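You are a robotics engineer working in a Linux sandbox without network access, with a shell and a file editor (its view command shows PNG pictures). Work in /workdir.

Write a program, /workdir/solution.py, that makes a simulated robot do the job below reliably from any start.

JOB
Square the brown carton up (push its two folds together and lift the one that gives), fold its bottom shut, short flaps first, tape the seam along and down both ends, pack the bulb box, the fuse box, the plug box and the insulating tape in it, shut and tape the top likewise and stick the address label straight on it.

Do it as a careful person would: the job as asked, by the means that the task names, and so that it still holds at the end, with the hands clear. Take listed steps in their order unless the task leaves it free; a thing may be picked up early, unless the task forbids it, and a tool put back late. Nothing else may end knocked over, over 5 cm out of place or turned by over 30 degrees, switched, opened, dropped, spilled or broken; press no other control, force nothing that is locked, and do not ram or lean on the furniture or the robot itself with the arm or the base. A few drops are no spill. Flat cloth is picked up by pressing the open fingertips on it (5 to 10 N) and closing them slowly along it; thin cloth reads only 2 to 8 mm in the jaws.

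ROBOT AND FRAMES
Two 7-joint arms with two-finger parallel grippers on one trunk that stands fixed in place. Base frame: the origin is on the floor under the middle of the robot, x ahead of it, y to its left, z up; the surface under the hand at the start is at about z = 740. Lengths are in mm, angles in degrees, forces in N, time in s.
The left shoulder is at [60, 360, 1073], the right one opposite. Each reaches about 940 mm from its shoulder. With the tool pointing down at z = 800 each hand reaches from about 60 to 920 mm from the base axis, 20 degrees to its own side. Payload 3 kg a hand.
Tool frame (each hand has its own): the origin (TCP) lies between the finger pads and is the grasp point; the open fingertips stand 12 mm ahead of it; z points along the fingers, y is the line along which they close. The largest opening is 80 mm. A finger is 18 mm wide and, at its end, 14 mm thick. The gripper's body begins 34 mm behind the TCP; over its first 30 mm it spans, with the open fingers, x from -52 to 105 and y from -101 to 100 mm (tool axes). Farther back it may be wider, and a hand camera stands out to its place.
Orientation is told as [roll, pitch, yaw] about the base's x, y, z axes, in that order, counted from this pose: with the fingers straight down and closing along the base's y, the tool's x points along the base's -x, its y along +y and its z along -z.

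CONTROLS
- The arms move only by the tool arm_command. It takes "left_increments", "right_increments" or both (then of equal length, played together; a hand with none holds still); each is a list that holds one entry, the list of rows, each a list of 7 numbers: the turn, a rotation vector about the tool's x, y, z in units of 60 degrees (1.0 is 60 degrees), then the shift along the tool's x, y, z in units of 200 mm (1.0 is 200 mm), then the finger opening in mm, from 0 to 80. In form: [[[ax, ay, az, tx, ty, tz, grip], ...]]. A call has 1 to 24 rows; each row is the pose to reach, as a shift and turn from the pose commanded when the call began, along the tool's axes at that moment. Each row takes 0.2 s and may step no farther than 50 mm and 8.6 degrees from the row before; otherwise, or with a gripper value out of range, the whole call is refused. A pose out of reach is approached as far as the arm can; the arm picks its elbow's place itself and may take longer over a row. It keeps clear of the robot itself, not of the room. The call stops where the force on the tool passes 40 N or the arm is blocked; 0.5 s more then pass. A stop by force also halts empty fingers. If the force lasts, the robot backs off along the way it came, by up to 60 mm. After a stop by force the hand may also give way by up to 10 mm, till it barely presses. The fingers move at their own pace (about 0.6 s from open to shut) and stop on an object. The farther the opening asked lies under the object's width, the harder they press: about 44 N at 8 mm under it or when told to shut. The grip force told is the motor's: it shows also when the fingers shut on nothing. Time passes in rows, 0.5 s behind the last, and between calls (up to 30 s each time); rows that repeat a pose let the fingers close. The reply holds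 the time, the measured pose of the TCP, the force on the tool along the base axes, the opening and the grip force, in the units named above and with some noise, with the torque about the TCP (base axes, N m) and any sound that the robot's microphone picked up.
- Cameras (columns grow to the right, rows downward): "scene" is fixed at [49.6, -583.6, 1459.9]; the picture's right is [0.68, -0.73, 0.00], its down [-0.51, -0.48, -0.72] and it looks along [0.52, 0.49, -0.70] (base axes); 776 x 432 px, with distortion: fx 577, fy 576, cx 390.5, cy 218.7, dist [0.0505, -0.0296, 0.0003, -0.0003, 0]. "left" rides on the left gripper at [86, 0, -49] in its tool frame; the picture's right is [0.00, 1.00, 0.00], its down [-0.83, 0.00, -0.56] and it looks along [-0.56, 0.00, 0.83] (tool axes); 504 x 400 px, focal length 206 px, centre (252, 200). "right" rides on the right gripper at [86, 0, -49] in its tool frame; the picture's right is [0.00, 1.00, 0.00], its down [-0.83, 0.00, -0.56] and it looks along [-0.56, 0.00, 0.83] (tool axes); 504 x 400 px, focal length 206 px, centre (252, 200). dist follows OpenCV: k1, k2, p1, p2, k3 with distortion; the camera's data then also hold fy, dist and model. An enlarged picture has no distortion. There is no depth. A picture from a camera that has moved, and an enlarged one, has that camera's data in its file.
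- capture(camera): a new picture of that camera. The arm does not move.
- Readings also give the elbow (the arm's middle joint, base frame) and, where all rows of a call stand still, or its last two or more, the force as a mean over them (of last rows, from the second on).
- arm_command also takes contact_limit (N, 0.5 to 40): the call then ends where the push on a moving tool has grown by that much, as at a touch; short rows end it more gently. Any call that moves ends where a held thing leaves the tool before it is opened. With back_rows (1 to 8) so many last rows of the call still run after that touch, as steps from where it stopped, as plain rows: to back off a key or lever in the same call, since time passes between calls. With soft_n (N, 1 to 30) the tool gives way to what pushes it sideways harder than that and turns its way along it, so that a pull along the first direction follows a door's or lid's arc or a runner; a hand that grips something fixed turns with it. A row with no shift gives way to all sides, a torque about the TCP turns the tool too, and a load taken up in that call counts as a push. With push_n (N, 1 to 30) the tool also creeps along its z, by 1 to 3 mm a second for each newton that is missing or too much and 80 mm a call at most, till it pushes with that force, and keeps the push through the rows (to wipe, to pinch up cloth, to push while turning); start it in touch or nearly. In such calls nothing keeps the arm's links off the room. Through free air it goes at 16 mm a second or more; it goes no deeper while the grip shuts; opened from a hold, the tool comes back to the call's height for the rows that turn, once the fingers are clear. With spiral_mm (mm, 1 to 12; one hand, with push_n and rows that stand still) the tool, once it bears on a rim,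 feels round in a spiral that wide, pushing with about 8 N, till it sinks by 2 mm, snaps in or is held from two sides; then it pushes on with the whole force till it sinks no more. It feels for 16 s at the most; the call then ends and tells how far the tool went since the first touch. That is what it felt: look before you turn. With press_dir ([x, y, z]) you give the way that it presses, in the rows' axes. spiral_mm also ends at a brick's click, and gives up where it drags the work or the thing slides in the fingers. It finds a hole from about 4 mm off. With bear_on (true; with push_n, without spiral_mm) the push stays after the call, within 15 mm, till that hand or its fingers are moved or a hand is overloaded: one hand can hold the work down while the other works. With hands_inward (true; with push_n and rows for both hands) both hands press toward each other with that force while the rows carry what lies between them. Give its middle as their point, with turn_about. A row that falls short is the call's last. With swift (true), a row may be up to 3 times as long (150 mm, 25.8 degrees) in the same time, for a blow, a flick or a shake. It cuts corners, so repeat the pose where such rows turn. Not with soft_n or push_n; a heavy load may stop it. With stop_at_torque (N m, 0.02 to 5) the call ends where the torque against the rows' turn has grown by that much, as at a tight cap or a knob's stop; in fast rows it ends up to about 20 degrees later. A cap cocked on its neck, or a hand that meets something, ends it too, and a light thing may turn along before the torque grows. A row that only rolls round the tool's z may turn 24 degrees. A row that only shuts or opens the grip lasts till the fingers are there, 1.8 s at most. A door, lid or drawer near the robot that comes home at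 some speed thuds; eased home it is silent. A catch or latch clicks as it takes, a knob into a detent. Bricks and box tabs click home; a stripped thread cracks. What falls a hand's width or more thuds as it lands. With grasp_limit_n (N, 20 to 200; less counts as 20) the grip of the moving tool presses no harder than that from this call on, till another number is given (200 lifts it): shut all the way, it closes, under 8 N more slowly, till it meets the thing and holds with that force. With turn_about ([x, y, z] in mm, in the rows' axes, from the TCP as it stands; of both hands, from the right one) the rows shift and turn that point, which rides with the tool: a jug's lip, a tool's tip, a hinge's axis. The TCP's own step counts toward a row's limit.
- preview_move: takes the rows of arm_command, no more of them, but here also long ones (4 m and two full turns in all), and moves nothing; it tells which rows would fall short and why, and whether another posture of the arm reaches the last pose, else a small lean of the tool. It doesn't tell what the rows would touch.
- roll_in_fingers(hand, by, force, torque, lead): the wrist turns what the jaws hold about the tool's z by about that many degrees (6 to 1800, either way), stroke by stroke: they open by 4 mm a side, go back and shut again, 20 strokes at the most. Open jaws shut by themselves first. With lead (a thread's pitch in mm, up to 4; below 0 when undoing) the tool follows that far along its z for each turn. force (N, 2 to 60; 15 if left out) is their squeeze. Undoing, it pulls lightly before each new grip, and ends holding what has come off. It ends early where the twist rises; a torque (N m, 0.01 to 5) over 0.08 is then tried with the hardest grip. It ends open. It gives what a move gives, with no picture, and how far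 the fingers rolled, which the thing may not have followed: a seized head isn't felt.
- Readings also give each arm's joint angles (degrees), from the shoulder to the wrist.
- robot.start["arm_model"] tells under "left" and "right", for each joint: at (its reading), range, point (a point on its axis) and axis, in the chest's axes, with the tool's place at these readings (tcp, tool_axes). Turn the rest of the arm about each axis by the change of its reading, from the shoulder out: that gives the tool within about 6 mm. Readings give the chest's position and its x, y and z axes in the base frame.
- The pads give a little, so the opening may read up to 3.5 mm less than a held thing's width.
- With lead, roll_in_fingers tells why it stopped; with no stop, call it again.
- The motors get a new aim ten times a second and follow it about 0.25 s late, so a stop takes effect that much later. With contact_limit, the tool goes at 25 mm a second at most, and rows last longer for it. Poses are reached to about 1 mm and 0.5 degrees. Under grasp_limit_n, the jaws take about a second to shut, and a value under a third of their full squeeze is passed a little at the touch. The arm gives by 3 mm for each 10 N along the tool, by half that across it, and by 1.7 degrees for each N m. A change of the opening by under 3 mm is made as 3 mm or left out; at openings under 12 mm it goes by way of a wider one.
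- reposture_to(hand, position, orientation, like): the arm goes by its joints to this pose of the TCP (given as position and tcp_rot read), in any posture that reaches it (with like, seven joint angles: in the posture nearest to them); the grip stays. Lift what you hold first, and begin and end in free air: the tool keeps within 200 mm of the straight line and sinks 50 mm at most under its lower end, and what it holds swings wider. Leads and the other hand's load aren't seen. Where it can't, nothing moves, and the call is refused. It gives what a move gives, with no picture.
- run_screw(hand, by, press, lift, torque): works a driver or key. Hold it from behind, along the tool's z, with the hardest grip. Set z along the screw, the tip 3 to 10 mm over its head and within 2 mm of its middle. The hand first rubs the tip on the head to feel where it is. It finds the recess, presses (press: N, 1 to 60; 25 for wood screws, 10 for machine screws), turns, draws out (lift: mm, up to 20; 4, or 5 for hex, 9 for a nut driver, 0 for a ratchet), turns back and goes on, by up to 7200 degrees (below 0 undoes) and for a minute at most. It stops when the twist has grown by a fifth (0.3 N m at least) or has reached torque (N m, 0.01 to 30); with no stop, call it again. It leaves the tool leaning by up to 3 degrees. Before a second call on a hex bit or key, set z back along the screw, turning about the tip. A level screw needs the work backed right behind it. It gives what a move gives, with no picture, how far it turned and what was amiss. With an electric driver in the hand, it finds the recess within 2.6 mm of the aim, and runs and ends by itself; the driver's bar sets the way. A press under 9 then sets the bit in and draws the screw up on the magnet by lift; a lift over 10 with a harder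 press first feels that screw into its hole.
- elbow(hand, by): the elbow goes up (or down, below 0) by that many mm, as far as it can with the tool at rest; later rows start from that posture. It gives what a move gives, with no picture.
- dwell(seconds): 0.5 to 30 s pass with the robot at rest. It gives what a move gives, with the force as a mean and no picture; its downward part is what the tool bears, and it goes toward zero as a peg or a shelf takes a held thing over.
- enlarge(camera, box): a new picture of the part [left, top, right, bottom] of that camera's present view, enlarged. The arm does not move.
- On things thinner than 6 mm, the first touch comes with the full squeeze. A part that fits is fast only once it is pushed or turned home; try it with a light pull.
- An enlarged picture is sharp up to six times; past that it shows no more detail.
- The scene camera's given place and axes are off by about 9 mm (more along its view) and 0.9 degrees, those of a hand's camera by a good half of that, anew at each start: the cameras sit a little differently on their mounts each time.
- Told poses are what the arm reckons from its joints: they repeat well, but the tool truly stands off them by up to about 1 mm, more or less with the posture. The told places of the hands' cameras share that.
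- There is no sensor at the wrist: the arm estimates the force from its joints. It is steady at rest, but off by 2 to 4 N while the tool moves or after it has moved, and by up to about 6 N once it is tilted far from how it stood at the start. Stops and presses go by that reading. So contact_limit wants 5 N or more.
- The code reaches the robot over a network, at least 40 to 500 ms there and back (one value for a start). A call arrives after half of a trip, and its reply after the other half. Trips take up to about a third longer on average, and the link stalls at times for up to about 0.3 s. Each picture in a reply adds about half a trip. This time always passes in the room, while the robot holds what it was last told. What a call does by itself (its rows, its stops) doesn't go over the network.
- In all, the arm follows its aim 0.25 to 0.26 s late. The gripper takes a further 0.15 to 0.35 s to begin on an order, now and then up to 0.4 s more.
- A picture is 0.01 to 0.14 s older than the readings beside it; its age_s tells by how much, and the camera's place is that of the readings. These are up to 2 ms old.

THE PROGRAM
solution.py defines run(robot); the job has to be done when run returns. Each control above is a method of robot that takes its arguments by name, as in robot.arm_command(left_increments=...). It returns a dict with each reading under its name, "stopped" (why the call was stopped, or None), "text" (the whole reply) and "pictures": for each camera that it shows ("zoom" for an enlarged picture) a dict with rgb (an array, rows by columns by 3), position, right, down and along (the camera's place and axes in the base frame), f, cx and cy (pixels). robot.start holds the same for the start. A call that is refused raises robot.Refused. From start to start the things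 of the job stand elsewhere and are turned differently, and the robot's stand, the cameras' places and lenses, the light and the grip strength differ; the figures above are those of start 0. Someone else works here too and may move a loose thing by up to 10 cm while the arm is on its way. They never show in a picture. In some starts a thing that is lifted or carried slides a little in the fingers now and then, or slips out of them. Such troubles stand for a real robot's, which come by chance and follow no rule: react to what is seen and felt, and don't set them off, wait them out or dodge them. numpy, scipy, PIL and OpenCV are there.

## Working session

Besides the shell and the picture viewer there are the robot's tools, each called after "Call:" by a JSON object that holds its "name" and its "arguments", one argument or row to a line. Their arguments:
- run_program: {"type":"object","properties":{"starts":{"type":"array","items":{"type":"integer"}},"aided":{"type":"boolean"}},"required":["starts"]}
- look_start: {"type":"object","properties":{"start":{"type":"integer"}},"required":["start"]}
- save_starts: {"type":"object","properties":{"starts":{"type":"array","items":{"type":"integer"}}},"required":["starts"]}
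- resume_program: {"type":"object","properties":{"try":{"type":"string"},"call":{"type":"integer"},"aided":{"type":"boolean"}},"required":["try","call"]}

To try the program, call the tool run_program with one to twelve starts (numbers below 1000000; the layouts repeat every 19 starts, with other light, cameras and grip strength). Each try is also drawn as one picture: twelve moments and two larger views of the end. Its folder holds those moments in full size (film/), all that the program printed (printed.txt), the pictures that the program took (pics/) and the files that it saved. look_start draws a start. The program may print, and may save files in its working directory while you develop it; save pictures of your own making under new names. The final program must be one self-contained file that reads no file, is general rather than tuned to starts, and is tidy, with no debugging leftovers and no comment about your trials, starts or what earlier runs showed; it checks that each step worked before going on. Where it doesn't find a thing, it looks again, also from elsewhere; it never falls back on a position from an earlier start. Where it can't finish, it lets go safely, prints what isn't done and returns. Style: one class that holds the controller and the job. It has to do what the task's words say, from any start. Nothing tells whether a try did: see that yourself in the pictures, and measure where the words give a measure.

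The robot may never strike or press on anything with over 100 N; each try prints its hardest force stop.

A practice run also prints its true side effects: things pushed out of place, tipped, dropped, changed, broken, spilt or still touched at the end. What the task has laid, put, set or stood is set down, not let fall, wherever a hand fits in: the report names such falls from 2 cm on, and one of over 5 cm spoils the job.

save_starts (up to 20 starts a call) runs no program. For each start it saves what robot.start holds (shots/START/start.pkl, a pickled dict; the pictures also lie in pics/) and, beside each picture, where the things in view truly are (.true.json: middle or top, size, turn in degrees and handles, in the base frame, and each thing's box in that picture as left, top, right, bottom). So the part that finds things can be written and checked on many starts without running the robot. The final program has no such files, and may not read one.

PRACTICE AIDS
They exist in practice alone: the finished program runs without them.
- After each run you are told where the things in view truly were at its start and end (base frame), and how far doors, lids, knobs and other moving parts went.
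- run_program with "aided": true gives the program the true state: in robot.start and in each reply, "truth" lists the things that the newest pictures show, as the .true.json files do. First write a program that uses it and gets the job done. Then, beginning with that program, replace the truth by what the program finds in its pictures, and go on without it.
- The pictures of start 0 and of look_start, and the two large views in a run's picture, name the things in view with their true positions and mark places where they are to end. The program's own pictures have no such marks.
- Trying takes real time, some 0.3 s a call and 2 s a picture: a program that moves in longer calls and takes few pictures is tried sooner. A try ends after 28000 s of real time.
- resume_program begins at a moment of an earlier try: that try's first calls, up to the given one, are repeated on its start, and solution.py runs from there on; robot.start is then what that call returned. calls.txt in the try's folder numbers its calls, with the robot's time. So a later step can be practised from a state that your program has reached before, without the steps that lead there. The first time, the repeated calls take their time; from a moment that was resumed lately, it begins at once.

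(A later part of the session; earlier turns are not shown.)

```bash
cd /workdir; cat src/c_vision.py src/c2_find.py
```

```text
    # ------------------------------------------------------------------ seeing

    @staticmethod
    def view_from(hand, picture, opening):
        """A picture with what the search needs: smoothed pixels, chroma and the hand's own fingers."""
        rgb = cv2.GaussianBlur(picture['rgb'].astype(np.float32), (0, 0), 0.8)
        logs = np.log(cv2.GaussianBlur(rgb, (0, 0), 0.8) + 4)
        eye = vec(*picture['position'])
        axes = np.column_stack([picture['right'], picture['down'], picture['along']])
        tool = axes @ CAMERA_AXES.T
        fingers = [solid((0, k * (opening / 2 + 14), -14), (13, 18, 29)) for k in (-1, 1)]
        fingers.append(solid((0, 0, -60), (26, 110, 30)))
        return {'hand': hand, 'rgb': rgb, 'chroma': logs[..., [0, 2]] - logs[..., [1]], 'likeness': {},
                'position': eye, 'axes': axes, 'f': picture['f'], 'centre': vec(picture['cx'], picture['cy']) - 0.5,
                'fingers': moved(fingers, eye - tool @ CAMERA_AT, tool)}

    def camera(self, view, mounts=None):
        """The camera's place and axes, corrected for how it sits on its mount."""
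        mount = (mounts or self.mounts)[view['hand']]
        return (view['position'] + view['axes'] @ mount[:3],
                view['axes'] @ Rotation.from_rotvec(np.radians(mount[3:])).as_matrix())

    def project(self, view, points, mounts=None):
        eye, axes = self.camera(view, mounts)
        local = (points - eye) @ axes
        depth = local[..., 2:]
        return view['centre'] + view['f'] * local[..., :2] / np.where(depth > 20, depth, 1e-3)

    @staticmethod
    def sample(image, pixels, outside=0.0):
        flat = np.clip(pixels, -1e4, 1e4).reshape(-1, pixels.shape[-2], 2).astype(np.float32)
        parts = [cv2.remap(image, flat[i:i + 30000], None, cv2.INTER_LINEAR, borderValue=(outside,) * 3)
                 for i in range(0, len(flat), 30000)]
        return np.concatenate(parts).reshape(pixels.shape[:-1] + image.shape[2:])

    def likeness(self, view, colour):
        """How much each pixel looks like the colour, from 0 to 1; nan where the fingers hide it."""
        if colour not in view['likeness']:
            red, blue, red_spread, blue_spread = COLOURS[colour]
            off = ((view['chroma'] - (red, blue)) / (red_spread, blue_spread)) ** 2
            like = np.exp(-0.25 * off.sum(-1) ** 2 / 2).astype(np.float32)
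            if colour == 'white':
                level = view['rgb'].mean(-1)
                like *= np.clip(level / np.percentile(level, 97) * 3 - 1, 0, 1)
            for finger in view['fingers'][:2]:
                hull = cv2.convexHull(np.clip(self.project(view, corners_of([finger])), -1e4, 1e4).astype(np.int32))
                cv2.fillConvexPoly(like, hull, float('nan'))
            view['likeness'][colour] = like
        return view['likeness'][colour]

    def colour_score(self, views, spots, places):
        """For each place, how well the spots (colour, weight, points of a shape) match the views."""
        places = np.asarray(places, float)
        c, s = cos(places[:, 2:]), sin(places[:, 2:])
        score = np.zeros(len(places))
        for colour, weight, points in spots:
            x, y, z = points.T
            world = np.stack([places[:, :1] + c * x - s * y, places[:, 1:2] + s * x + c * y, TABLE + z + 0 * c], -1)
            seen = np.concatenate([self.sample(self.likeness(view, colour), self.project(view, world), np.nan)
                                   for view in views], 1)
            score += weight * np.nansum(seen, 1) / (np.isfinite(seen).sum(1) + 0.15 * len(points))
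        return score

    @staticmethod
    def spots_of(shape):
        """Points on a shape that show its colours and, for a plain shape, points around it that must not."""
        rng, spots = np.random.default_rng(0), []
        colours = sorted({s[3] for s in shape if s[3]})
        for colour in colours:
            parts = [s for s in shape if s[3] == colour]
            points = []
            for centre, axes, half, _, sides in parts:
                local = rng.uniform(-1, 1, (max(60 // len(parts), 10), 3))
                if half.min() > 5:
                    local[:, :2] *= 0.85 / np.linalg.norm(local[:, :2], np.inf if sides == 4 else 2, 1, True)
                    local[:, 2] = 1
                else:
                    local = np.sign(local) * np.abs(local) ** 0.4 * (0.93 if sides == 4 else 0.65)
                points.append(centre + local * half @ axes.T)
            points = np.vstack(points)
            lids = [s for s in shape if s[3] is None]
            if lids:
                points = points[ray_depths(1000 * UP, points, lids).min(1) > 1]
            spots.append((colour, 1 / len(colours), points))
        if len(shape) < 5:
            centre, axes, half, colour, sides = shape[0]
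            ring = np.array([heading(turn) for turn in range(0, 360, 12)])
            ring /= np.linalg.norm(ring, np.inf if sides == 4 else 2, 1, True)
            order = [1, 2, 0] if half.argmin() == 0 else [0, 1, 2]
            spots.append((colour, -0.6, centre + ring * (half[order] + 14) @ axes[:, order].T))
        return spots

    def search(self, views, shape, middle, reach, turn, step, others=(), count=3):
        """The few best places of a shape by its colours, within reach and turn of a place."""
        spots = self.spots_of(shape)
        radius = max(np.linalg.norm(points[:, :2], axis=1).max() for _, _, points in spots)
        steps = vec(step, step, min(np.degrees(step / radius), 30))

        def grid(centre, spans, pitch):
            lines = [c + p * np.arange(-(span // p), span // p + 1) for c, span, p in zip(centre, spans, pitch)]
            return np.array(list(itertools.product(*lines)))

        places = grid(middle, (*np.broadcast_to(reach, 2), turn), steps)
        places = places[gaps(np.column_stack([places[:, :2], np.full(len(places), TABLE + 25)]), others) > 8]
        few = [(colour, weight, points[::6]) for colour, weight, points in spots]
        rough = np.concatenate([self.colour_score(views, few, places[i:i + 20000]) for i in range(0, len(places), 20000)])
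        places = places[rough.argsort()[-4000:]]
        scores = self.colour_score(views, spots, places)
        found = []
        for _ in range(count):
            best = places[scores.argmax()]
            near = grid(best, steps * (1, 1, turn > 0), steps / 3.01)
            fine = self.colour_score(views, spots, near)
            found.append((fine.max(), near[fine.argmax()]))
            scores[(np.abs(places - best) < 2.5 * steps).all(1)] = -1
        return [(score, place) for score, place in found if score > 0.6 * max(s for s, _ in found)]

    def outline(self, view, solids, others, mounts=None):
        """Points on the visible outlines of the coloured solids: owner, own coordinates, image normal."""
        eye, camera_axes = self.camera(view, mounts)
        owners, spots, tangents = [], [], []
        for index, (centre, axes, half, colour, sides) in enumerate(solids):
            if colour is None:
                continue
            seen_from = (eye - centre) @ axes / half
            corners, normals = prism(sides)
            front = normals @ seen_from[:2] > 1
            edges = [((*corners[i], -1), (*corners[i], 1)) for i in range(sides) if front[i] != front[i - 1]]
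            edges += [((*corners[i], z), (*corners[(i + 1) % sides], z))
                      for z in (-1, 1) for i in range(sides) if front[i] != (z * seen_from[2] > 1)]
            scale = view['f'] / max(np.linalg.norm(eye - centre), 100)
            for start, end in np.array(edges).reshape(-1, 2, 3):
                tangent = axes @ ((end - start) * half)
                length = np.linalg.norm(tangent)
                number = min(int(length * scale / 6 + 0.7), 40) if length > 5 else 0
                for share in (np.arange(number) + 0.5) / max(number, 1):
                    owners.append(index)
                    spots.append(start + share * (end - start))
                    tangents.append(tangent)
        owners, spots = np.array(owners, int), np.array(spots).reshape(-1, 3)
        points = self.on_solids(solids, owners, spots)
        outward = np.cross(points - eye, np.array(tangents).reshape(-1, 3))
        inward = np.array([solids[i][0] for i in owners]).reshape(-1, 3) - points
        outward *= -np.sign((outward * inward).sum(1, keepdims=True)) / np.linalg.norm(outward, axis=1, keepdims=True)
        distance = np.linalg.norm(points - eye, axis=1, keepdims=True)
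        beside = points + outward * np.maximum(distance * 2.5 / view['f'], 2.5)
        free = ray_depths(eye, beside, solids).min(1) > 1 + 8 / distance[:, 0]
        free &= ray_depths(eye, points, list(others) + view['fingers']).min(1) > 1
        free &= (ray_depths(eye, points, solids) > 1 - 2 / distance).all(1)
        pixels = self.project(view, points, mounts)
        free &= ((pixels > 4) & (pixels < vec(*view['rgb'].shape[1::-1]) - 5)).all(1)
        normals = (outward @ camera_axes)[free, :2]
        return owners[free], spots[free], normals / np.linalg.norm(normals, axis=1, keepdims=True)

    @staticmethod
    def on_solids(solids, owners, spots):
        centres, axes, halves = stacked(solids)
        return centres[owners] + np.einsum('nij,nj->ni', axes[owners], spots * halves[owners])

    def edge_peaks(self, view, pixels, normals, colours, reach):
        """Offsets along the normals, and strengths, of the picture's edges near outline points."""
        offsets = np.arange(-reach - 2, reach + 3.0)
        line = pixels[:, None] + normals[:, None] * offsets[:, None]
        across = (normals @ ((0, 1), (-1, 0)))[:, None]
        profile = sum(self.sample(view['rgb'], line + k * across, np.nan) for k in (-2, 0, 2)) / 3
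        slope = np.nan_to_num(np.linalg.norm(profile[:, 2:] - profile[:, :-2], axis=-1))
        before, here, after = slope[:, :-2], slope[:, 1:-1], slope[:, 2:]
        peak = (here > before) & (here >= after)
        where = offsets[2:-2] + 0.5 * (before - after) / np.where(peak, before - 2 * here + after, -1) * peak
        contrast = (here / (np.nan_to_num(profile[:, 2:-2].mean(-1)) + 25)) ** 2
        inside = np.zeros(here.shape)
        for colour in set(colours):
            mine = colours == colour
            inside[mine] = self.sample(self.likeness(view, colour), line[mine, 2:-2] - 4 * normals[mine, None])
        return where, peak * contrast / (contrast + 0.012) * (0.3 + 0.7 * np.nan_to_num(inside))

    def fit(self, views, build, start, spread, others=(), reaches=(12, 6, 3)):
        """Adjusts the parameters of build(parameters) -> (solids, mounts) until its outlines lie on edges.
        Returns them, and for each solid how many outline points are visible and how many lie on an edge."""
        start, spread = np.array(start, float), np.array(spread, float)
        now = start.copy()
        for reach in reaches:
            solids, mounts = build(now)
            nudged = [build(now + 0.05 * step) for step in np.eye(len(now))]
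            rows = []
            for view in views:
                owners, spots, normals = self.outline(view, solids, others, mounts)
                if len(owners):
                    pixels = self.project(view, self.on_solids(solids, owners, spots), mounts)
                    shifts = [self.project(view, self.on_solids(s, owners, spots), m) - pixels for s, m in nudged]
                    colours = np.array([solids[i][3] for i in owners])
                    rows.append((owners, np.einsum('kni,ni->nk', np.array(shifts) / 0.05, normals),
                                 *self.edge_peaks(view, pixels, normals, colours, reach)))
            if not rows:
                return now, np.zeros(len(solids)), np.zeros(len(solids))
            owners, slopes, where, strength = (np.concatenate(part) for part in zip(*rows))
            change = np.zeros(len(now))
            for width in np.geomspace(reach / 2, reach / 4, 8):
                miss = where - (slopes @ change)[:, None]
                pull = strength * np.exp(-0.5 * (miss / width) ** 2)
                pull /= pull.sum(1, keepdims=True) + 0.15
                weight = 0.25 / width ** 2
                normal = weight * slopes.T @ (slopes * pull.sum(1, keepdims=True)) + np.diag(spread ** -2)
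                change = np.linalg.solve(normal, weight * slopes.T @ (pull * where).sum(1)
                                         + (start - now) / spread ** 2)
            now += change
        on_edge = (np.minimum(strength / 0.25, 1) * (np.abs(where - (slopes @ change)[:, None]) < 1.5)).max(1)
        return now, np.bincount(owners, minlength=len(solids)), np.bincount(owners, on_edge, len(solids))

    def locate(self, views, shape, middle, reach, turn, step, others=()):
        """How well the views show a rigid shape, and its place: None if they don't show it."""
        best = (0.0, None)
        for place in [middle] + [found for _, found in self.search(views, shape, middle, reach, turn, step, others, 5)]:
            place, seen, good = self.fit(views, lambda p: (placed(shape, p), None), place,
                                         (step, step, 15 if turn else 1e-3), others)
            colour = self.colour_score(views, self.spots_of(shape), [place])[0]
            support = good.sum() / (seen.sum() + 5)
            if support > 0.3 and colour > (0.2 if support < 0.6 else 0.05) and colour * support ** 2 > best[0]:
                best = (colour * support ** 2, place)
        return best

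    # ------------------------------------------------------------------ finding things

    @staticmethod
    def camera_pose(target, distance, azimuth, elevation, roll=0):
        along = heading(azimuth) * cos(elevation) - UP * sin(elevation)
        axes = axes_from(along, np.cross(along, heading(azimuth + 90))) @ yawed(roll) @ CAMERA_AXES.T
        return touching(vec(*target) - distance * along, axes, CAMERA_AT, 80)

    def face(self, target, distances, azimuths, elevations, hands=HANDS, **still):
        """Brings a camera to bear on a point, in the easiest of the ways given.  Gives its hand."""
        options = []
        for hand, distance, elevation, roll in itertools.product(hands, distances, elevations, (0, 90, -90, 180)):
            legs = [{hand: [self.camera_pose(target * UP, distance, 0, elevation, roll)]}]
            places = [(*target[:2], azimuth) for azimuth in azimuths]
            options += [(cost + 0.005 * abs(roll), hand, at_place(legs, place))
                        for cost, place in zip(self.rate(legs, places, but=())[0], places)]
        options = [(cost + self.cost_of([dict(legs[0], **still)]), hand, legs)
                   for cost, hand, legs in sorted(options, key=lambda option: option[0])[:8]]
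        _, hand, legs = min(options, key=lambda option: option[0])
        self.perform([dict(legs[0], **still)])
        return hand

    def look(self, hand, solids=None, margin=45):
        """A view from where the hand is: all of it, or enlarged to the solids and a margin round them."""
        if solids is None:
            return self.view_from(hand, self.robot.capture(camera=hand)['pictures'][hand], self.opening(hand))
        position, axes = self.pose(hand)
        lens = self.lens[hand]
        centre = vec(lens['cx'], lens['cy'])
        local = (corners_of(solids) - position - axes @ CAMERA_AT) @ axes @ CAMERA_AXES
        around = np.vstack([local + (margin, margin, 0), local - (margin, margin, 0)])
        pixels = np.clip(centre + lens['f'] * around[:, :2] / np.maximum(around[:, 2:], 30), 0, 2 * centre)
        half = centre * np.clip((np.ptp(pixels, axis=0) / (2 * centre)).max(), 0.2, 0.99)
        middle = np.clip((pixels.min(0) + pixels.max(0)) / 2, half + 0.5, 2 * centre - half - 0.5)
        reply = self.robot.enlarge(camera=hand, box=[*(middle - half).tolist(), *(middle + half).tolist()])
        return self.view_from(hand, reply['pictures']['zoom'], self.opening(hand))

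    def shape_of(self, name, lie=None):
        if name == 'carton':
            return carton_shape(self.stance, self.skew, self.flaps)
        if name in GOODS:
            return goods_shape(name, lie or self.lies[name])
        if name == 'tape gun':
            return gun_shape(lie or self.lies[name])
        return label_shape() if name == 'label' else leaflet_shape()

    def note(self, name, place):
        """Records where a thing is, and what the arms have to keep clear of there."""
        shape = self.shape_of(name)
        self.places[name] = vec(*place)
        self.things[name] = placed([bounds(shape)] if name == 'carton' else shape, place)
        if name == 'leaflet':
            self.things[name] += placed(BACK_OF_DESK, (*place[:2], 0))

    def survey(self):
        """Looks the desk over with both hands, finds the things and how the cameras sit on their mounts."""
        self.things = {'unknown': [solid((600, 0, 820), (400, 900, 80)), solid((950, 0, 900), (280, 900, 150))]}
        if not self.places:
            self.play([{hand: [(self.aim[hand][0] + vec(-100, 0, 70), FINGERS_DOWN, 80)] for hand in HANDS}])
        tour = [('right', (480, -270, 740), 470, 0, 85), ('right', (520, -520, 760), 420, 10, 85),
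                ('right', (650, -270, 780), 460, 55, 56), ('right', (700, -270, 800), 470, 0, 50),
                ('right', (650, -270, 780), 460, -55, 56), ('left', (450, 20, 740), 470, 0, 85),
                ('left', (620, -50, 780), 460, 35, 56), ('left', (700, -120, 800), 470, -30, 50),
                ('left', (580, -130, 780), 460, -90, 56)]
        spare = [('left', (520, 220, 740), 470, 0, 80), ('right', (560, -100, 740), 470, 30, 75),
                 ('right', (420, -450, 740), 470, -20, 80)]
        views = []
        for stops in (tour, spare):
            for hand, target, *way in stops:
                self.perform([{hand: [self.camera_pose(target, *way)]}])
                views += [self.look(hand), self.look(hand, [solid(target, ORIGIN)], 0.48 * way[0])]
            missing = self.find_things(views)
            if not missing:
                break
        else:
            raise RuntimeError('cannot find the ' + ' or the '.join(missing))
        del self.things['unknown']
        for hand, name in (('right', 'tape gun'), ('left', 'bulb box')):
            target = (self.places[name] + self.places['carton']) / 2 * (1, 1, 0) + TABLE * UP
            self.perform([{hand: [self.camera_pose(target, 240, 0, 75)]}])
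            views.append(self.look(hand))
        self.calibrate(views, list(self.places))
        self.desk = self.desk_edge(views[0])
        return True

    def find_things(self, views):
        """Finds the things roughly, sets the cameras right by them, and finds them again.  Gives what is missing."""
        areas = {'leaflet': ((780, -200, 0), (250, 300), 25, 25), 'tape gun': ((500, -350, 0), (280, 400), 180, 12),
                 'carton': ((500, -150, -90), (280, 400), 90, 25), 'label': ((600, 50, 0), (300, 400), 90, 16)}
        areas.update({name: ((520, 50, 0), (320, 430), 0 if 'tape' in name else 90, 13) for name in GOODS})
        wide = views[::2]
        steep = [view for view in wide if view['axes'][2, 2] < -0.95]
        known = []
        for name, area in areas.items():
            found = self.search(wide if name == 'leaflet' else steep, self.shape_of(name), *area, known, 8)
            self.note(name, max(found, key=lambda hit: hit[0])[1])
            known += placed(self.shape_of(name), self.places[name]) * (name != 'carton')
        self.calibrate(views, ['carton', 'tape gun', 'label', 'bulb box', 'fuse box', 'insulating tape'])
        missing = []
        for name, (_, _, turn, step) in areas.items():
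            others = [part for other in areas if other != name
                      for part in placed(self.shape_of(other), self.places[other])]
            reach = {'leaflet': (50, 200), 'tape gun': 200}.get(name, 2 * step)
            _, place = self.locate(views, self.shape_of(name), self.places[name], reach,
                                   15 if name in ('leaflet', 'carton', 'label') else turn, step, others)
            if place is None:
                missing.append(name)
            else:
                self.note(name, place)
        if 'carton' not in missing:
            self.note('carton', self.short_wall_left(steep, self.places['carton']))
        return missing

    def calibrate(self, views, names):
        """Fits the cameras' mounts and the places of the named things to the views, all together."""
        shapes = [self.shape_of(name) for name in names]

        def build(values):
            solids = [part for shape, place in zip(shapes, values[12:].reshape(-1, 3)) for part in placed(shape, place)]
            return solids, {'left': values[:6], 'right': values[6:12]}

        start = np.concatenate([self.mounts[hand] for hand in HANDS] + [self.places[name] for name in names])
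        values = self.fit(views, build, start, [4, 4, 7, 0.4, 0.4, 0.4] * 2 + [15, 15, 8] * len(names),
                          reaches=(16, 12, 8, 5, 3, 3))[0]
        self.mounts = build(values)[1]
        for name, place in zip(names, values[12:].reshape(-1, 3)):
            self.note(name, place)

    def short_wall_left(self, views, place):
        """The flat carton's place, turned so that its dark slits lie where the shape has them."""
        def darkness(yaw):
            lines = [solid((x, y, 10), ORIGIN) for x in np.arange(-47, -26.0) for y in (-110, -90, -70, 70, 90, 110)]
            points = next(stacked(placed(lines, (*place[:2], yaw))))
            levels = np.array([self.sample(view['rgb'], self.project(view, points)[None])[0].sum(1) for view in views])
            levels = levels.reshape(len(views), -1, 6)
            return np.mean(1 - (levels.min(1) + 1) / (np.median(levels, 1) + 1))

        return vec(*place[:2], wrap(max((place[2], place[2] + 180), key=darkness)))

    def desk_edge(self, view):
        """How far ahead of the robot the desk begins."""
        xs = np.arange(180, 600.0, 3)
        ys = np.linspace(self.places['tape gun'][1], self.places['label'][1], 40)
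        points = np.array([[(x, y, TABLE) for x in xs] for y in ys])
        wood = np.nan_to_num(self.sample(self.likeness(view, 'wood'), self.project(view, points))) > 0.3
        runs = cv2.erode(wood.astype(np.uint8), np.ones((1, 5), np.uint8), anchor=(0, 0))
        return np.percentile(xs[runs.argmax(1)][runs.any(1)], 35)

    def find_near(self, hand, name):
        """Looks for a loose thing from where the hand is.  Gives how far it lies from where it was noted."""
        shape, before = self.shape_of(name), self.places[name]
        turn = {'insulating tape': 0, 'plug box': 90}.get(name, 20)
        view = self.look(hand, placed(shape, before), 30)
        _, place = self.locate([view], shape, before, 14, turn, 7, self.obstacles(name))
        if place is None:
            return np.inf
        self.note(name, place)
        return np.linalg.norm((place - before) * (1, 1, 0.7))

    def find_again(self, name):
        """Looks from above, and then from round about, for a loose thing that is not where it was.  It may have
        come to lie on another side."""
        before = self.places[name]
        self.things.pop(name, None)
        views = []
        for azimuth, elevation, reach in ((0, 85, 170), (-55, 65, 280), (55, 65, 400)):
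            hand = self.face(vec(*before[:2], TABLE), (380, 440), azimuth + vec(-20, 0, 20), (elevation,))
            views += [self.look(hand), self.look(hand, [solid((*before[:2], TABLE), ORIGIN)], 220)]
            if name in GOODS and self.find_inside(views, name):
                self.jumbled = True
                return
            others = self.obstacles('carton') + placed(self.shape_of('carton'), self.places['carton'])
            turn = {'insulating tape': 0, 'tape gun': 180, 'label': 180}.get(name, 90)
            hits = [(*self.locate(views, self.shape_of(name, lie), before, reach, turn, 13, others), lie)
                    for lie in ways_to_lie(name)]
            quality, place, lie = max(hits, key=lambda hit: hit[0] * (1.3 if hit[2] == self.lies.get(name) else 1))
            if quality > 0.2 and (azimuth or lie == self.lies.get(name)):
                break
        if place is None:
            self.note(name, before)
            raise RuntimeError('cannot find the ' + name)
        self.lies[name] = lie
        self.note(name, place)

    def find_inside(self, views, name):
        """Whether the views show one of the goods in the open carton.  If so, it counts as packed."""
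        x, y, z = np.mgrid[-104:105:4, -70:71:4, :1]
        opening = np.column_stack([x.ravel(), y.ravel(), z.ravel() + self.top()]) @ yawed(self.places['carton'][2]).T
        opening += self.places['carton'] * (1, 1, 0)
        area = max(16 * (self.sample(self.likeness(view, GOODS[name][1]), self.project(view, opening)[None]) > 0.5).sum()
                   for view in views)
        if area > 150:
            self.packed.add(name)
        return area > 150

    def see_carton(self, *outcomes):
        """Looks at the carton from both sides and measures it.  The outcomes say what may have changed."""
        before = dict(stance=self.stance, place=self.places['carton'], skew=self.skew, flaps=self.flaps)
        guesses = [dict(before, **outcome) for outcome in outcomes or ({},)]
        self.things['carton'] = boxes = [placed([bounds(carton_shape(g['stance'], g['skew'], g['flaps']))], g['place'])[0]
                                         for g in guesses]
        target = boxes[0][0] + 10 * UP
        distance, elevation = (440, 62) if guesses[0]['skew'] > 60 else (400, 55)
        legs = [{'left': [self.camera_pose(target * UP, distance, -62, elevation)],
                 'right': [self.camera_pose(target * UP, distance, 58, elevation)]}]
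        places = [(*target[:2], turn) for turn in (0, -15, 15, -30, 30)]
        costs = self.rate(legs, places, but=())[0] + (0, 1, 1, 2, 2)
        for index in costs.argsort()[:3]:
            self.perform(at_place(legs, places[index]))
            fits = []
            for reach, turn in ((30, 10), (140, 45)):
                shown = [i for i, box in enumerate(boxes) if reach > 100 or np.linalg.norm(box[0] - boxes[0][0]) < 45]
                views = [self.look(hand, [boxes[i] for i in shown], reach + 10) for hand in HANDS]
                fits += [self.measure_carton(views, reach, turn, **guesses[i]) for i in shown]
                quality, state = max(fits, key=lambda fit: fit[0])
                if quality > (0.65 if reach < 100 else 0.52):
                    return self.note_carton(**state)
        raise RuntimeError('cannot find the carton')

    def note_carton(self, stance, place, skew, flaps):
        self.stance, self.skew, self.flaps = stance, skew, vec(*flaps)
        self.note('carton', place)

    def measure_carton(self, views, reach, turn, stance, place, skew, flaps):
        """Fits the carton's place, its skew and its upper flaps to the views.  Gives how well, and these."""
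        def build(values):
            return placed(carton_shape(stance, values[3], values[4:]), values[:3]), None

        flat = skew > 80
        spread = (15, 15, 8, 0.01 if flat else 4, *[0.01 if flat or np.allclose(flaps, SHUT, 0, 1) else 10] * 4)
        fits = [self.fit(views, build, [*found, skew, *flaps], spread, self.obstacles('carton'), (14, 9, 5, 3))
                for _, found in [(0, place)] + self.search(views, carton_shape(stance, skew, flaps), place, reach, turn, 12)]
        return max(((good.sum() / (seen.sum() + 20), dict(stance=stance, place=v[:3], skew=v[3], flaps=v[4:]))
                    for v, seen, good in fits), key=lambda fit: fit[0], default=(0, None))
```

```bash
cd /workdir; cat src/dev.py; cat mk.py lg.py; ls runs/077_start16 runs/077_start5; tail -20 runs/077_start16/printed.txt; nproc; free -g
```

```text
# ======================= development only =======================
import os, pickle, base64, time, traceback, re
np.set_printoptions(linewidth=250, suppress=True, precision=1)
class Logged:
    def __init__(s, robot):
        s._r = robot; s.start = robot.start; s.Refused = robot.Refused; s.f = open('log.txt', 'w'); s.n = CFG.get('call', 0); s.truth = {}
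        s._t(robot.start)
    def _t(s, r):
        t = r.get('truth')
        if t:
            for x in (t['things'] if isinstance(t, dict) else t): s.truth[x['name'].replace('brown carton ', '')] = dict(x, n=s.n)
    def note(s, *a): print('#', re.sub(r' +', ' ', ' '.join(map(str, a))).replace('[ ', '[').replace('. ', ' ').replace('.]', ']'), file=s.f, flush=True)
    def __getattr__(s, name):
        fn = getattr(s._r, name)
        def call(**kw):
            s.n += 1
            try: r = fn(**kw)
            except Exception as e:
                print(s.n, name, 'EXC', e, file=s.f, flush=True); raise
            s._t(r)
            hs = [h for h in HANDS if h + '_increments' in kw or kw.get('hand') == h] or (HANDS if name == 'dwell' else [])
            o = {k: v for k, v in kw.items() if 'incr' not in k and k not in ('position', 'orientation', 'like', 'hand', 'box')}
            line = f"{s.n} {name[:7]} t{r.get('time') or 0:.0f} {o or ''} {'STOP ' + r['stopped'] if r.get('stopped') else ''}"
            I = lambda v: [int(round(x)) for x in v]
            for h in hs: line += f" |{h[0]} {I(r[h+'_position'])} {I(r[h+'_tcp_rot'])} F{I(r[h+'_force'])} T{r[h+'_torque']} w{r[h+'_gripper_width']} g{r[h+'_grip_force']:.0f} q{I(r[h+'_joint angles'])}".replace(', ', ' ')
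            extra = [l for l in r['text'].split('\n') if l and not l.startswith(('time', 'left_', 'right_', 'chest', 'left joints', 'right joints', 'truth', 'stops so far'))]
            if extra and name not in ('capture', 'enlarge'): line += ' >>' + ' / '.join(extra)[:300]
            print(line, file=s.f, flush=True)
            return r
        return call
STATE = ('aim', 'loads', 'mounts', 'things', 'places', 'desk', 'stance', 'skew', 'flaps', 'lens', 'chains', 'layout', 'lies', 'packed')
class Dev(Packer):
    def __init__(s, robot):
        s.L = Logged(robot); s.log = s.L.note; s.saved = []
        if 'state' in CFG:
            st = pickle.loads(base64.b64decode(CFG['state'])); s.chain_of = lambda start, h: st['chains'][h]
            s.L.start = dict(CFG['start'], pictures=st['lens'])
            Packer.__init__(s, s.L); s.__dict__.update(st); s.packed = set(s.packed)
        else:
            Packer.__init__(s, s.L); s.layout = None
    def true_place(s, name):
        t = s.L.truth.get({'tape gun': 'red tape gun', 'label': 'address label', 'leaflet': 'carton leaflet', 'carton': 'brown carton'}.get(name, name))
        if not t: return None
        c, yaw = vec(*t['centre']), t['yaw']
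        if name == 'tape gun': c = c - 55 * heading(yaw) - 18 * heading(yaw + 90)
        if name == 'label': yaw += 90
        if name == 'leaflet': yaw += 90; c = c - 96 * heading(yaw)
        if name == 'carton':
            b = s.L.truth.get('back wall')
            if not b or b['n'] != t['n']: return None
            c = (c + b['centre']) / 2
        return vec(c[0], c[1], yaw)
    def error(s, name):
        t = s.true_place(name)
        if t is None: return vec(0, 0, 0)
        e = s.places[name] - t; e[2] = wrap(e[2], 180) * (name != 'insulating tape'); return e
    def angles_now(s):
        T = {k: v for k, v in s.L.truth.items() if v['n'] >= s.L.n - 1 and 'now' in v}
        side = 'bottom' if s.stance == 'inverted' else 'top'
        g = lambda k: '%.0f' % T[k]['now'] if k in T else '-'
        c = s.L.truth.get('brown carton', {})
        return 'W' + '/'.join(g(k + ' wall') for k in ('left', 'back', 'right')) + ' F' + '/'.join(g(f'{k} {side} flap') for k in ('front', 'right', 'back', 'left')) + f" z{c.get('centre', [0] * 3)[2]} tilt{c.get('tilt')}"
    def peek(s, tag='', camera='right'):
        s.L.capture(camera=camera); s.log('peek', tag, s.angles_now())
    def look(s, hand, *a, **k):
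        v = Packer.look(s, hand, *a, **k); v['n'] = s.L.n; return v
    def keep(s, tag, views, **extra):
        pickle.dump(dict(extra, views=[{k: (x.astype(np.uint8) if k == 'rgb' else x) for k, x in v.items() if k not in ('chroma', 'likeness')} for v in views],
                         state={k: getattr(s, k) for k in STATE}, truth=s.L.truth), open(f'v{s.L.n:03d}_{tag}.pkl', 'wb'))
    def survey(s):
        Packer.survey(s)
        t = s.L.truth.get('red tape gun')
        if t: s.layout = min(GUNS, key=lambda k: np.abs(vec(*GUNS[k]) - t['centre'][:2]).sum())
        s.log('survey layout', s.layout, 'desk', s.desk, *[f'{n}{s.error(n)}' for n in s.places if np.abs(s.error(n)).max() > 2.5])
        return True
    def measure_carton(s, views, *a, **g):
        s.keep('carton', views, args=a, guess=g); r = Packer.measure_carton(s, views, *a, **g); s.q.append('%s%.2f' % (g['stance'][:2], r[0])); return r
    def see_carton(s, *o):
        s.q = []; before = (o[0] if o else {}).get('place', s.places['carton'])
        try: Packer.see_carton(s, *o)
        finally: s.log('carton', s.stance, s.places['carton'], 'moved', s.places['carton'] - before, 'err', s.error('carton'), 'skew %.1f' % s.skew, s.flaps.round(), *s.q, s.angles_now())
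    def locate(s, views, *a, **k):
        r = Packer.locate(s, views, *a, **k); s.quality = r[0]; s.last_views = views; return r
    def find_near(s, hand, name, *a, **k):
        r = Packer.find_near(s, hand, name, *a, **k); s.log('near', name, '%.1f' % r, s.places[name], 'err', s.error(name), 'q%.2f' % s.quality)
        s.keep('near', s.last_views, name=name)
        return r
    def find_again(s, name):
        s.log('again', name)
        try: Packer.find_again(s, name)
        finally: s.keep('again', getattr(s, 'last_views', []), name=name); s.log('again', name, s.places[name], s.lies.get(name), 'err', s.error(name), 'packed' * (name in s.packed))
    def find_inside(s, views, name):
        s.keep('inside', views, name=name); r = Packer.find_inside(s, views, name); t = s.L.truth.get(name)
        s.log('inside', name, r, (vec(*t['centre']) - s.places['carton'] * (1, 1, 0)) @ yawed(s.places['carton'][2]) if t else '', t and t['n'] == s.L.n); return r
    def keeping(s, tag, fn, *a, **extra):
        look = s.look
        def keep(*b):
            v = look(*b); s.keep(tag, [v], **extra); return v
        s.look = keep
        try: return fn(s, *a)
        finally: del s.look
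    def see_gun(s):
        r = s.keeping('gun', Packer.see_gun, pose=s.pose('right'), seat=s.seat)
        t = s.L.truth.get('red tape gun'); p, a = s.pose('right'); tr = None
        if t and t['n'] == s.L.n:
            c, h = (vec(*t['centre']) - p) @ a, (vec(*t['handles'][0]) - p) @ a
            piv = np.degrees(np.arctan2(c[2] - h[2], h[0] - c[0])); o = c - about(LEFT, piv) @ vec(-55, 18, 0); tr = vec(o[0], o[2], piv)
        s.log('gun', r, s.seat, 'true', tr, 'g%.0f' % s.now['right_grip_force']); return r
    def tape_seen(s, end):
        r = s.keeping('tape', Packer.tape_seen, end, end=end); s.log('tape', end, r[0], r[1]); return r
    def label_seen(s):
        r = s.keeping('label', Packer.label_seen); t = s.true_place('label'); f = s.frame_of(False)
        s.log('label', r, 'true', None if t is None else (t - f) @ yawed(f[2]), s.L.truth.get('address label', {}).get('centre')); return r
    def see_label(s, hand, flip):
        p, a = s.pose(hand); other = HANDS[hand == 'left']; vs = [s.look(hand)]
        try:
            s.face(p + 30 * a[:, 2] - 20 * UP, (220, 280), s.frame_of(False)[2] + vec(100, 120, 140) * SIDE[hand], (30, 45), [other], **{hand: [s.aim[hand]]})
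            vs.append(s.look(other, [solid(p + 30 * a[:, 2] - 20 * UP, ORIGIN)], 100))
        except RuntimeError as e: s.log('no view', e)
        s.keep('held', vs, pose=(p, a), flip=flip, hand=hand)
    def press_tail(s, *a):
        n = s.rips; r = Packer.press_tail(s, *a); s.log('tail pry', r, 'rips', s.rips - n, 'w', s.opening('right')); return r
    def feel(s, hand, *a):
        r = Packer.feel(s, hand, *a); s.log('felt', r, 'w', s.opening(hand)); return r
    def station(s, *a, **k):
        p = Packer.station(s, *a, **k); s.log('station', p); return p
    def retrace(s): s.log('RETRACE'); Packer.retrace(s)
    def let_go(s):
        s.log('LETGO', s.held and s.held[:2])
        try: Packer.let_go(s)
        except Exception as e: s.log('FAIL', repr(e)[:150], '/'.join(f'{f.name}:{f.lineno}' for f in traceback.extract_tb(e.__traceback__)[1:])); raise
    def steps(s):
        def wrapped(i, name, step):
            def go():
                if not os.path.exists(f'state{i}.pkl'):
                    pickle.dump((s.L.n, {k: v for k, v in s.__dict__.items() if k not in ('robot', 'L', 'log', 'now', 'saved', 'chain_of', 'last_views', 'trail') and not callable(v)}), open(f'state{i}.pkl', 'wb'))
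                s.log('PHASE', i, name)
                try: r = step()
                except Exception as e:
                    s.log('FAIL', repr(e)[:150], '/'.join(f'{f.name}:{f.lineno}' for f in traceback.extract_tb(e.__traceback__)[1:])); raise
                if not r: s.log('NOT OK')
                return r
            return name, go
        a, b = CFG.get('first', 0), CFG.get('last', 99)
        return [wrapped(i, *x) if i <= b else wrapped(i, x[0], lambda: True) for i, x in enumerate(Packer.steps(s)) if a <= i <= b + 1]
def run(robot):
    if 'many' in CFG:
        r = CFG['start'] = dict(robot.start, **robot.dwell(seconds=0.5))
        CFG.update(min(CFG['many'], key=lambda c: np.abs(np.r_[r['left_position'], r['right_position']] - c['key']).sum())); CFG['call'] += 1
    try: globals().get('Exp', Dev)(robot).run()
    except Exception as e: print('CRASH', repr(e)[:200], '/'.join(f'{f.name}:{f.lineno}' for f in traceback.extract_tb(e.__traceback__)[-3:]))
"""mk.py [final] [last=N] [n=PHASES] [from=RUNDIR:PHASE,...] [exp=file]"""
import sys,json,pickle,base64,glob
A=dict(a.split('=') if '=' in a else (a,1) for a in sys.argv[1:])
src=''.join(open('src/'+f+'.py').read() for f in('a_head','b_motion','c_vision','c2_find','d_job'))
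if 'final' not in A:
    C={}
    if 'last' in A: C['last']=int(A['last'])
    if 'from' in A:
        C['many']=[]
        for x in A['from'].split(','):
            r,p=x.split(':'); d=sorted(glob.glob(f'runs/{r}*'),key=len)[0]; n,st=pickle.load(open(f'{d}/state{p}.pkl','rb'))
            c=dict(first=int(p),call=n,state=base64.b64encode(pickle.dumps(st)).decode(),key=[float(v) for h in('left','right') for v in st['aim'][h][0]])
            if 'n' in A: c['last']=int(p)+int(A['n'])-1
            C['many'].append(c); print(d.split('/')[1],'call',n)
    X=json.load(open('truth19.json'))
    src+=f"\nCFG={C!r}\nGUNS={ {int(k):v['red tape gun']['centre'][:2] for k,v in X.items()}!r}\n"+open('src/dev.py').read()
    if 'exp' in A: src+=open(A['exp']).read()
compile(src,'solution.py','exec'); open('solution.py','w').write(src)
"""lg.py RUN [n] [width] [all|pattern] : notes (or all lines) of runs"""
import re,sys,glob
a=sys.argv[1:]+[None]*4; n=int(a[1] or 999); w=int(a[2] or 230)
for d in sorted(glob.glob('runs/%s*'%a[0])):
    out=[]
    for l in open(d+'/log.txt'):
        l=l.rstrip()
        if ' capture ' in l or ' enlarge ' in l: continue
        if a[3] in(None,'') and not (l[0]=='#' or 'STOP' in l or 'EXC' in l or ('>>' in l and 'rip' not in l)): continue
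        if a[3] not in(None,'','all','q') and not re.search(a[3],l): continue
        for p in (r'; the commanded pose.*',r' q\[[^]]*\]' if a[3]!='q' else 'zzz',r' T\[[^]]*\]',r'arm_com ',r' \(the readings are from after the stop\)'): l=re.sub(p,'',l)
        out.append(re.sub(' +',' ',l)[:w])
    print('==',d[5:]); print('\n'.join(out[-n:]))
runs/077_start16:
calls.txt
film
film.png
log.txt
pics
printed.txt
solution.py
state0.pkl
state1.pkl
state2.pkl
state3.pkl
state4.pkl
v074_carton.pkl
v095_carton.pkl
v112_carton.pkl
v127_carton.pkl

runs/077_start5:
calls.txt
film
film.png
log.txt
pics
printed.txt
solution.py
state0.pkl
state1.pkl
state10.pkl
state11.pkl
state12.pkl
state13.pkl
state14.pkl
state15.pkl
state16.pkl
state2.pkl
state3.pkl
state4.pkl
state5.pkl
state6.pkl
state7.pkl
state8.pkl
state9.pkl
v082_carton.pkl
v099_carton.pkl
v113_carton.pkl
v126_carton.pkl
v140_carton.pkl
v145_near.pkl
v168_gun.pkl
v236_again.pkl
v242_carton.pkl
v244_carton.pkl
v249_carton.pkl
v255_tape.pkl
v259_tape.pkl
v280_carton.pkl
v282_carton.pkl
v301_carton.pkl
v312_carton.pkl
v317_near.pkl
v331_again.pkl
v331_inside.pkl
v337_carton.pkl
v342_near.pkl
v353_inside.pkl
v356_near.pkl
v367_inside.pkl
v370_near.pkl
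v388_inside.pkl
v394_near.pkl
v411_inside.pkl
v419_carton.pkl
v431_carton.pkl
v447_carton.pkl
v460_carton.pkl
v474_carton.pkl
v491_carton.pkl
v496_near.pkl
v510_near.pkl
v526_again.pkl
v530_near.pkl
v544_near.pkl
v558_again.pkl
v565_carton.pkl
v570_near.pkl
2
               total        used        free      shared  buff/cache   available
Mem:               3           0           3           0           0           3
Swap:              0           0           0
```

```bash
cd /workdir; python3 lg.py 077_start16 60 250; cat runs/077_start16/printed.txt; tail -3 runs/077_start16/calls.txt | cut -c1-300; echo; python3 lg.py 077_start5 200 220
```

```text
== 077_start16
# PHASE 0 finding the things
# survey layout 1 desk 300.0
# PHASE 1 squaring the carton
# station [510 -231.4 20 ]
# carton lying [501.5 -233.5 -71.5] moved [-8.5 -2.1 -1.5] err [0 0 0] skew 88.0 [0 0 0 0] ly0.90 ly0.90 W2/178/2 F0/-/0/0 z742.0 tilt0
# station [501.5 -233.5 18.5]
# carton lying [525.1 -307.5 -71.4] moved [1.5 -7.6 0.1] err [0.1 -0.5 -0.4] skew 5.0 [-4 2 -3 0] ly0.84 W85/95/85 F-/-0/0/0 z742.0 tilt0
# PHASE 2 standing it up
# station [420 -183.4 10 ]
# carton inverted [420 -180.8 -80.1] moved [0 2.6 -0.1] err [-0.5 -0.3 -0.1] skew 3.1 [-0 -0 -1 0] in0.82 W87/93/87 F0/-0/0/0 z866.0 tilt90
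# PHASE 3 folding the short bottom flaps
# carton inverted [420.1 -179.6 -80.1] moved [0.1 1.2 0 ] err [-0.4 0.4 -0.1] skew 0.2 [-0 87 -1 89] in0.78 in0.68 W90/90/90 F0/91/0/90 z866.0 tilt90
# PHASE 4 folding the long bottom flaps
125 256.1 s arm_command
126 256.1 s enlarge
127 256.2 s enlarge

== 077_start5
# PHASE 0 finding the things
# survey layout 5 desk 348.0
# PHASE 1 squaring the carton
# station [488.9 -242.5 20.3]
# carton lying [519.1 -321.4 -70 ] moved [6 -13.3 -0.2] err [0 0 0] skew 3.5 [-3 3 -2 -0] ly0.78 W86/94/86 F-/-0/0/0 z742.0 tilt0
# PHASE 2 standing it up
# station [438 -177.2 10 ]
# carton inverted [437.2 -173.9 -80.1] moved [-0.8 3.3 -0.1] err [-0.3 1.1 -0.1] skew 3.3 [-0 -0 -0 0] in0.76 W87/93/87 F0/-0/0/0 z866.0 tilt90
# PHASE 3 folding the short bottom flaps
# carton inverted [437.6 -171.6 -80.2] moved [0.4 2.2 -0.1] err [-0.4 0.9 -0.2] skew 0.4 [-0 88 -0 88] in0.78 in0.68 W90/90/90 F0/91/0/89 z866.0 tilt90
# PHASE 4 folding the long bottom flaps
# station [495 -249.2 30 ]
# carton inverted [495.1 -249 -149.9] moved [0.1 0.2 0.1] err [-0.9 0.5 0.1] skew 1.2 [-0 90 -0 85] in0.82 W89/91/89 F0/90/0/88 z866.0 tilt90
# carton inverted [495.8 -250 -149.9] moved [0.7 -1 0 ] err [-0.7 -0.5 0.1] skew 1.7 [50 90 52 85] in0.83 in0.54 W88/92/88 F50/90/52/89 z866.0 tilt90
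# PHASE 5 taping the bottom
# near tape gun 2.3 [516.8 -522.8 -2.6] err [3.7 1.3 0.4] q0.28
# gun True [24.1 -4.7 16.6] true [24.2 -7 16.8] g41
# tail pry 3.0 rips 3 w 22.0
# felt 7 w 22.0
# felt 6 w 22.0
# tail pry 0.0 rips 2 w 22.0
210 t438 |r [312 -358 1053] [1 73 -59] F[-1 -2 -9] w22.0 g41 >>heard: snap
219 repostu t454 STOP stopped (right hand): the held thing left the tool
# FAIL RuntimeError('stopped (right hand): the held thing left the tool
# LETGO ('right', 'tape gun')
# again tape gun
# again tape gun [444.6 -637.6 104.8] -1 err [-32.9 -8.7 -1.2]
# carton inverted [493.3 -246.2 -149.3] moved [-2.6 3.8 0.6] err [-0.7 -0.2 -0.3] skew 1.8 [63 86 49 84] in0.62 in0.68 W88/92/88 F90/90/90/90 z866.0 tilt90
# PHASE 5 taping the bottom
# carton inverted [493.1 -245.7 -149.2] moved [-0.2 0.5 0.1] err [-0.9 0.3 -0.2] skew 2.1 [90 90 90 90] in0.70 W88/92/88 F90/90/90/90 z866.0 tilt90
# tape 1 True 3
# tape -1 True 3
# PHASE 6 tipping it on end
# station [528 -249.2 30 ]
# carton on end [525.9 -249.2 210.2] moved [-2.1 -0 0.2] err [-1.1 0.8 -89.8] skew -2.2 [0 2 1 0] on0.60 on0.74 in0.33 W88/92/- F1/-/1/0 z853.0 tilt88
# PHASE 7 tipping it upright
# station [583 -201.2 0 ]
# carton upright [580.9 -203.5 -1.8] moved [-2.1 -2.3 -1.8] err [-1.1 1 0.2] skew -1.6 [1 3 1 1] up0.86 W88/92/88 F1/1/1/-0 z792.0 tilt90
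# PHASE 8 spreading the flaps
# carton upright [582.2 -203.1 -1.7] moved [1.2 0.4 0.1] err [-0.8 0.4 0.3] skew -2.0 [-49 3 -49 -0] up0.87 up0.57 W88/92/- F-51/1/-52/-0 z792.0 tilt90
# PHASE 9 packing the bulb box
# near bulb box 2.7 [429.6 36.3 -113.6] err [0.6 1.3 0.4] q0.42
321 t660 STOP stopped in row 4 (right hand): the held thing left the tool
# FAIL RuntimeError('stopped in row 4 (right hand): the held thing left the tool
# LETGO ('right', 'bulb box')
# again bulb box
# inside bulb box False [-157.1 236.7 760 ] True
# again bulb box [431.7 37.8 64.4] (85, 40, 40) err [-0.3 -0.2 -0.6]
# carton upright [582.1 -202.9 -1.7] moved [-0.1 0.2 -0 ] err [-0.9 0.6 0.3] skew -2.0 [-50 3 -49 0] up0.85 W88/92/- F-51/1/-52/-0 z792.0 tilt90
# PHASE 9 packing the bulb box
# near bulb box 2.4 [432.2 40.1 64.5] err [0.2 2.1 -0.5] q0.38
# inside bulb box True [0.8 -31.1 764 ] True
# PHASE 10 packing the fuse box
# near fuse box 0.7 [453 155.6 70.9] err [-2 -0.4 -0.1] q0.15
# inside fuse box True [0.9 -33.1 796 ] True
# PHASE 11 packing the plug box
# near plug box 2.6 [527.5 182.8 94.3] err [-3.5 0.8 0.3] q0.21
384 t782 {'contact_limit': 14} STOP stopped in row 19 (right hand): the force on the tool changed by as much as was asked
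385 t783 {'contact_limit': 17} STOP stopped in row 5 (right hand): the force on the tool changed by as much as was asked
# inside plug box True [1.6 45.9 764 ] True
# PHASE 12 packing the insulating tape
# near insulating tape 0.9 [566.2 45.5 7.4] err [-0.8 0.5 0 ] q0.19
# inside insulating tape True [0.7 41.9 793 ] True
# PHASE 13 raising the flaps
# carton upright [582.1 -203 -1.8] moved [0.1 -0.1 -0.1] err [-0.9 0.5 0.2] skew -2.0 [-49 3 -49 -0] up0.84 W88/92/- F-51/1/-52/-0 z792.0 tilt90
# carton upright [581.2 -204 -1.9] moved [-0.9 -1 -0.1] err [-1.8 1 0.1] skew -1.4 [-5 2 -6 1] up0.81 up0.61 W88/92/- F-7/1/-5/-0 z792.0 tilt90
# PHASE 14 folding the short top flaps
# station [573 -201.2 0 ]
# carton upright [577.5 -200.1 89.9] moved [4.5 1.1 -0.1] err [-0.5 0.4 -0.1] skew -2.5 [-5 2 -7 0] up0.78 up0.55 W88/92/88 F-7/1/-5/-0 z792.0 tilt90
# carton upright [578.1 -199.6 89.7] moved [0.5 0.5 -0.3] err [-0.9 0.4 -0.3] skew -1.8 [-5 87 -7 87] up0.78 up0.67 W88/92/88 F-7/89/-5/89 z792.0 tilt90
# PHASE 15 folding the long top flaps
# station [525 -225.2 30 ]
# carton upright [526 -230.2 30.2] moved [1 -5.1 0.2] err [-1 -0.2 0.2] skew -2.1 [-5 86 -7 88] up0.89 W88/92/88 F-7/89/-5/89 z792.0 tilt90
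# carton upright [526.6 -230.8 30.2] moved [0.6 -0.5 0.1] err [-0.9 -0.3 0.2] skew -1.8 [52 86 50 88] up0.87 up0.51 W88/92/88 F48/89/51/89 z792.0 tilt90
# PHASE 16 taping the top
# near tape gun 1.3 [443.6 -637.1 105.7] err [-33.9 -8.2 -0.3] q0.31
# FAIL RuntimeError('no posture of the arms fits') tape:1754/take_gun:1579/turn_gun_over:1640/lay_down:1618/stage:456
# LETGO ('right', 'tape gun')
# FAIL RuntimeError('no posture of the arms fits') let_go:2055/lay_down:1618/stage:456
# LETGO ('right', 'tape gun')
# FAIL RuntimeError('no posture of the arms fits') let_go:2055/lay_down:1618/stage:456
# PHASE 16 taping the top
# near tape gun inf [443.6 -637.1 105.7] err [-39.9 12.8 -0.3] q0.00
# RETRACE
# again tape gun
# again tape gun [400.2 -695 98.6] -1 err [-33.1 -4.9 -1.4]
# near tape gun 1.4 [399.9 -695.6 100.3] err [-33.3 -5.6 0.3] q0.30
# FAIL RuntimeError('no posture of the arms fits') tape:1754/take_gun:1579/turn_gun_over:1640/lay_down:1618/stage:456
# LETGO ('right', 'tape gun')
# FAIL RuntimeError('no posture of the arms fits') let_go:2055/lay_down:1618/stage:456
# LETGO ('right', 'tape gun')
# FAIL RuntimeError('no posture of the arms fits') let_go:2055/lay_down:1618/stage:456
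# PHASE 16 taping the top
# near tape gun 28.4 [383.1 -717.3 110.3] err [-55 4.7 8.3] q0.03
547 t1155 {'contact_limit': 12} STOP stopped in row 2 (right hand): the force on the tool changed by as much as was asked
548 t1157 {'contact_limit': 15} STOP stopped in row 4 (right hand): the force on the tool changed by as much as was asked
549 t1158 {'grasp_limit_n': 20} STOP stopped in row 1 (right hand): the force on the tool passed its limit at 40 N
# FAIL RuntimeError('stopped in row 1 (right hand): the force on the tool passed its limit at 40 N
# LETGO ('right', 'tape gun')
# again tape gun
# again tape gun [386.7 -772.2 103.2] -1 err [-34.1 -4.2 -0.8]
# carton upright [526.3 -230.7 30.3] moved [-0.3 0.1 0 ] err [-1.2 -0.2 0.3] skew -1.8 [52 86 50 88] up0.89 W88/92/88 F48/89/51/89 z792.0 tilt90
# PHASE 16 taping the top
# near tape gun 5.8 [384.1 -777.3 104.6] err [-36.7 -9.3 0.6] q0.29
# FAIL RuntimeError('no posture of the arms fits') tape:1754/take_gun:1579/turn_gun_over:1640/lay_down:1618/stage:456
# LETGO ('right', 'tape gun')
# FAIL RuntimeError('no posture of the arms fits') let_go:2055/lay_down:1618/stage:456
# LETGO ('right', 'tape gun')
# FAIL RuntimeError('no posture of the arms fits') let_go:2055/lay_down:1618/stage:456
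```

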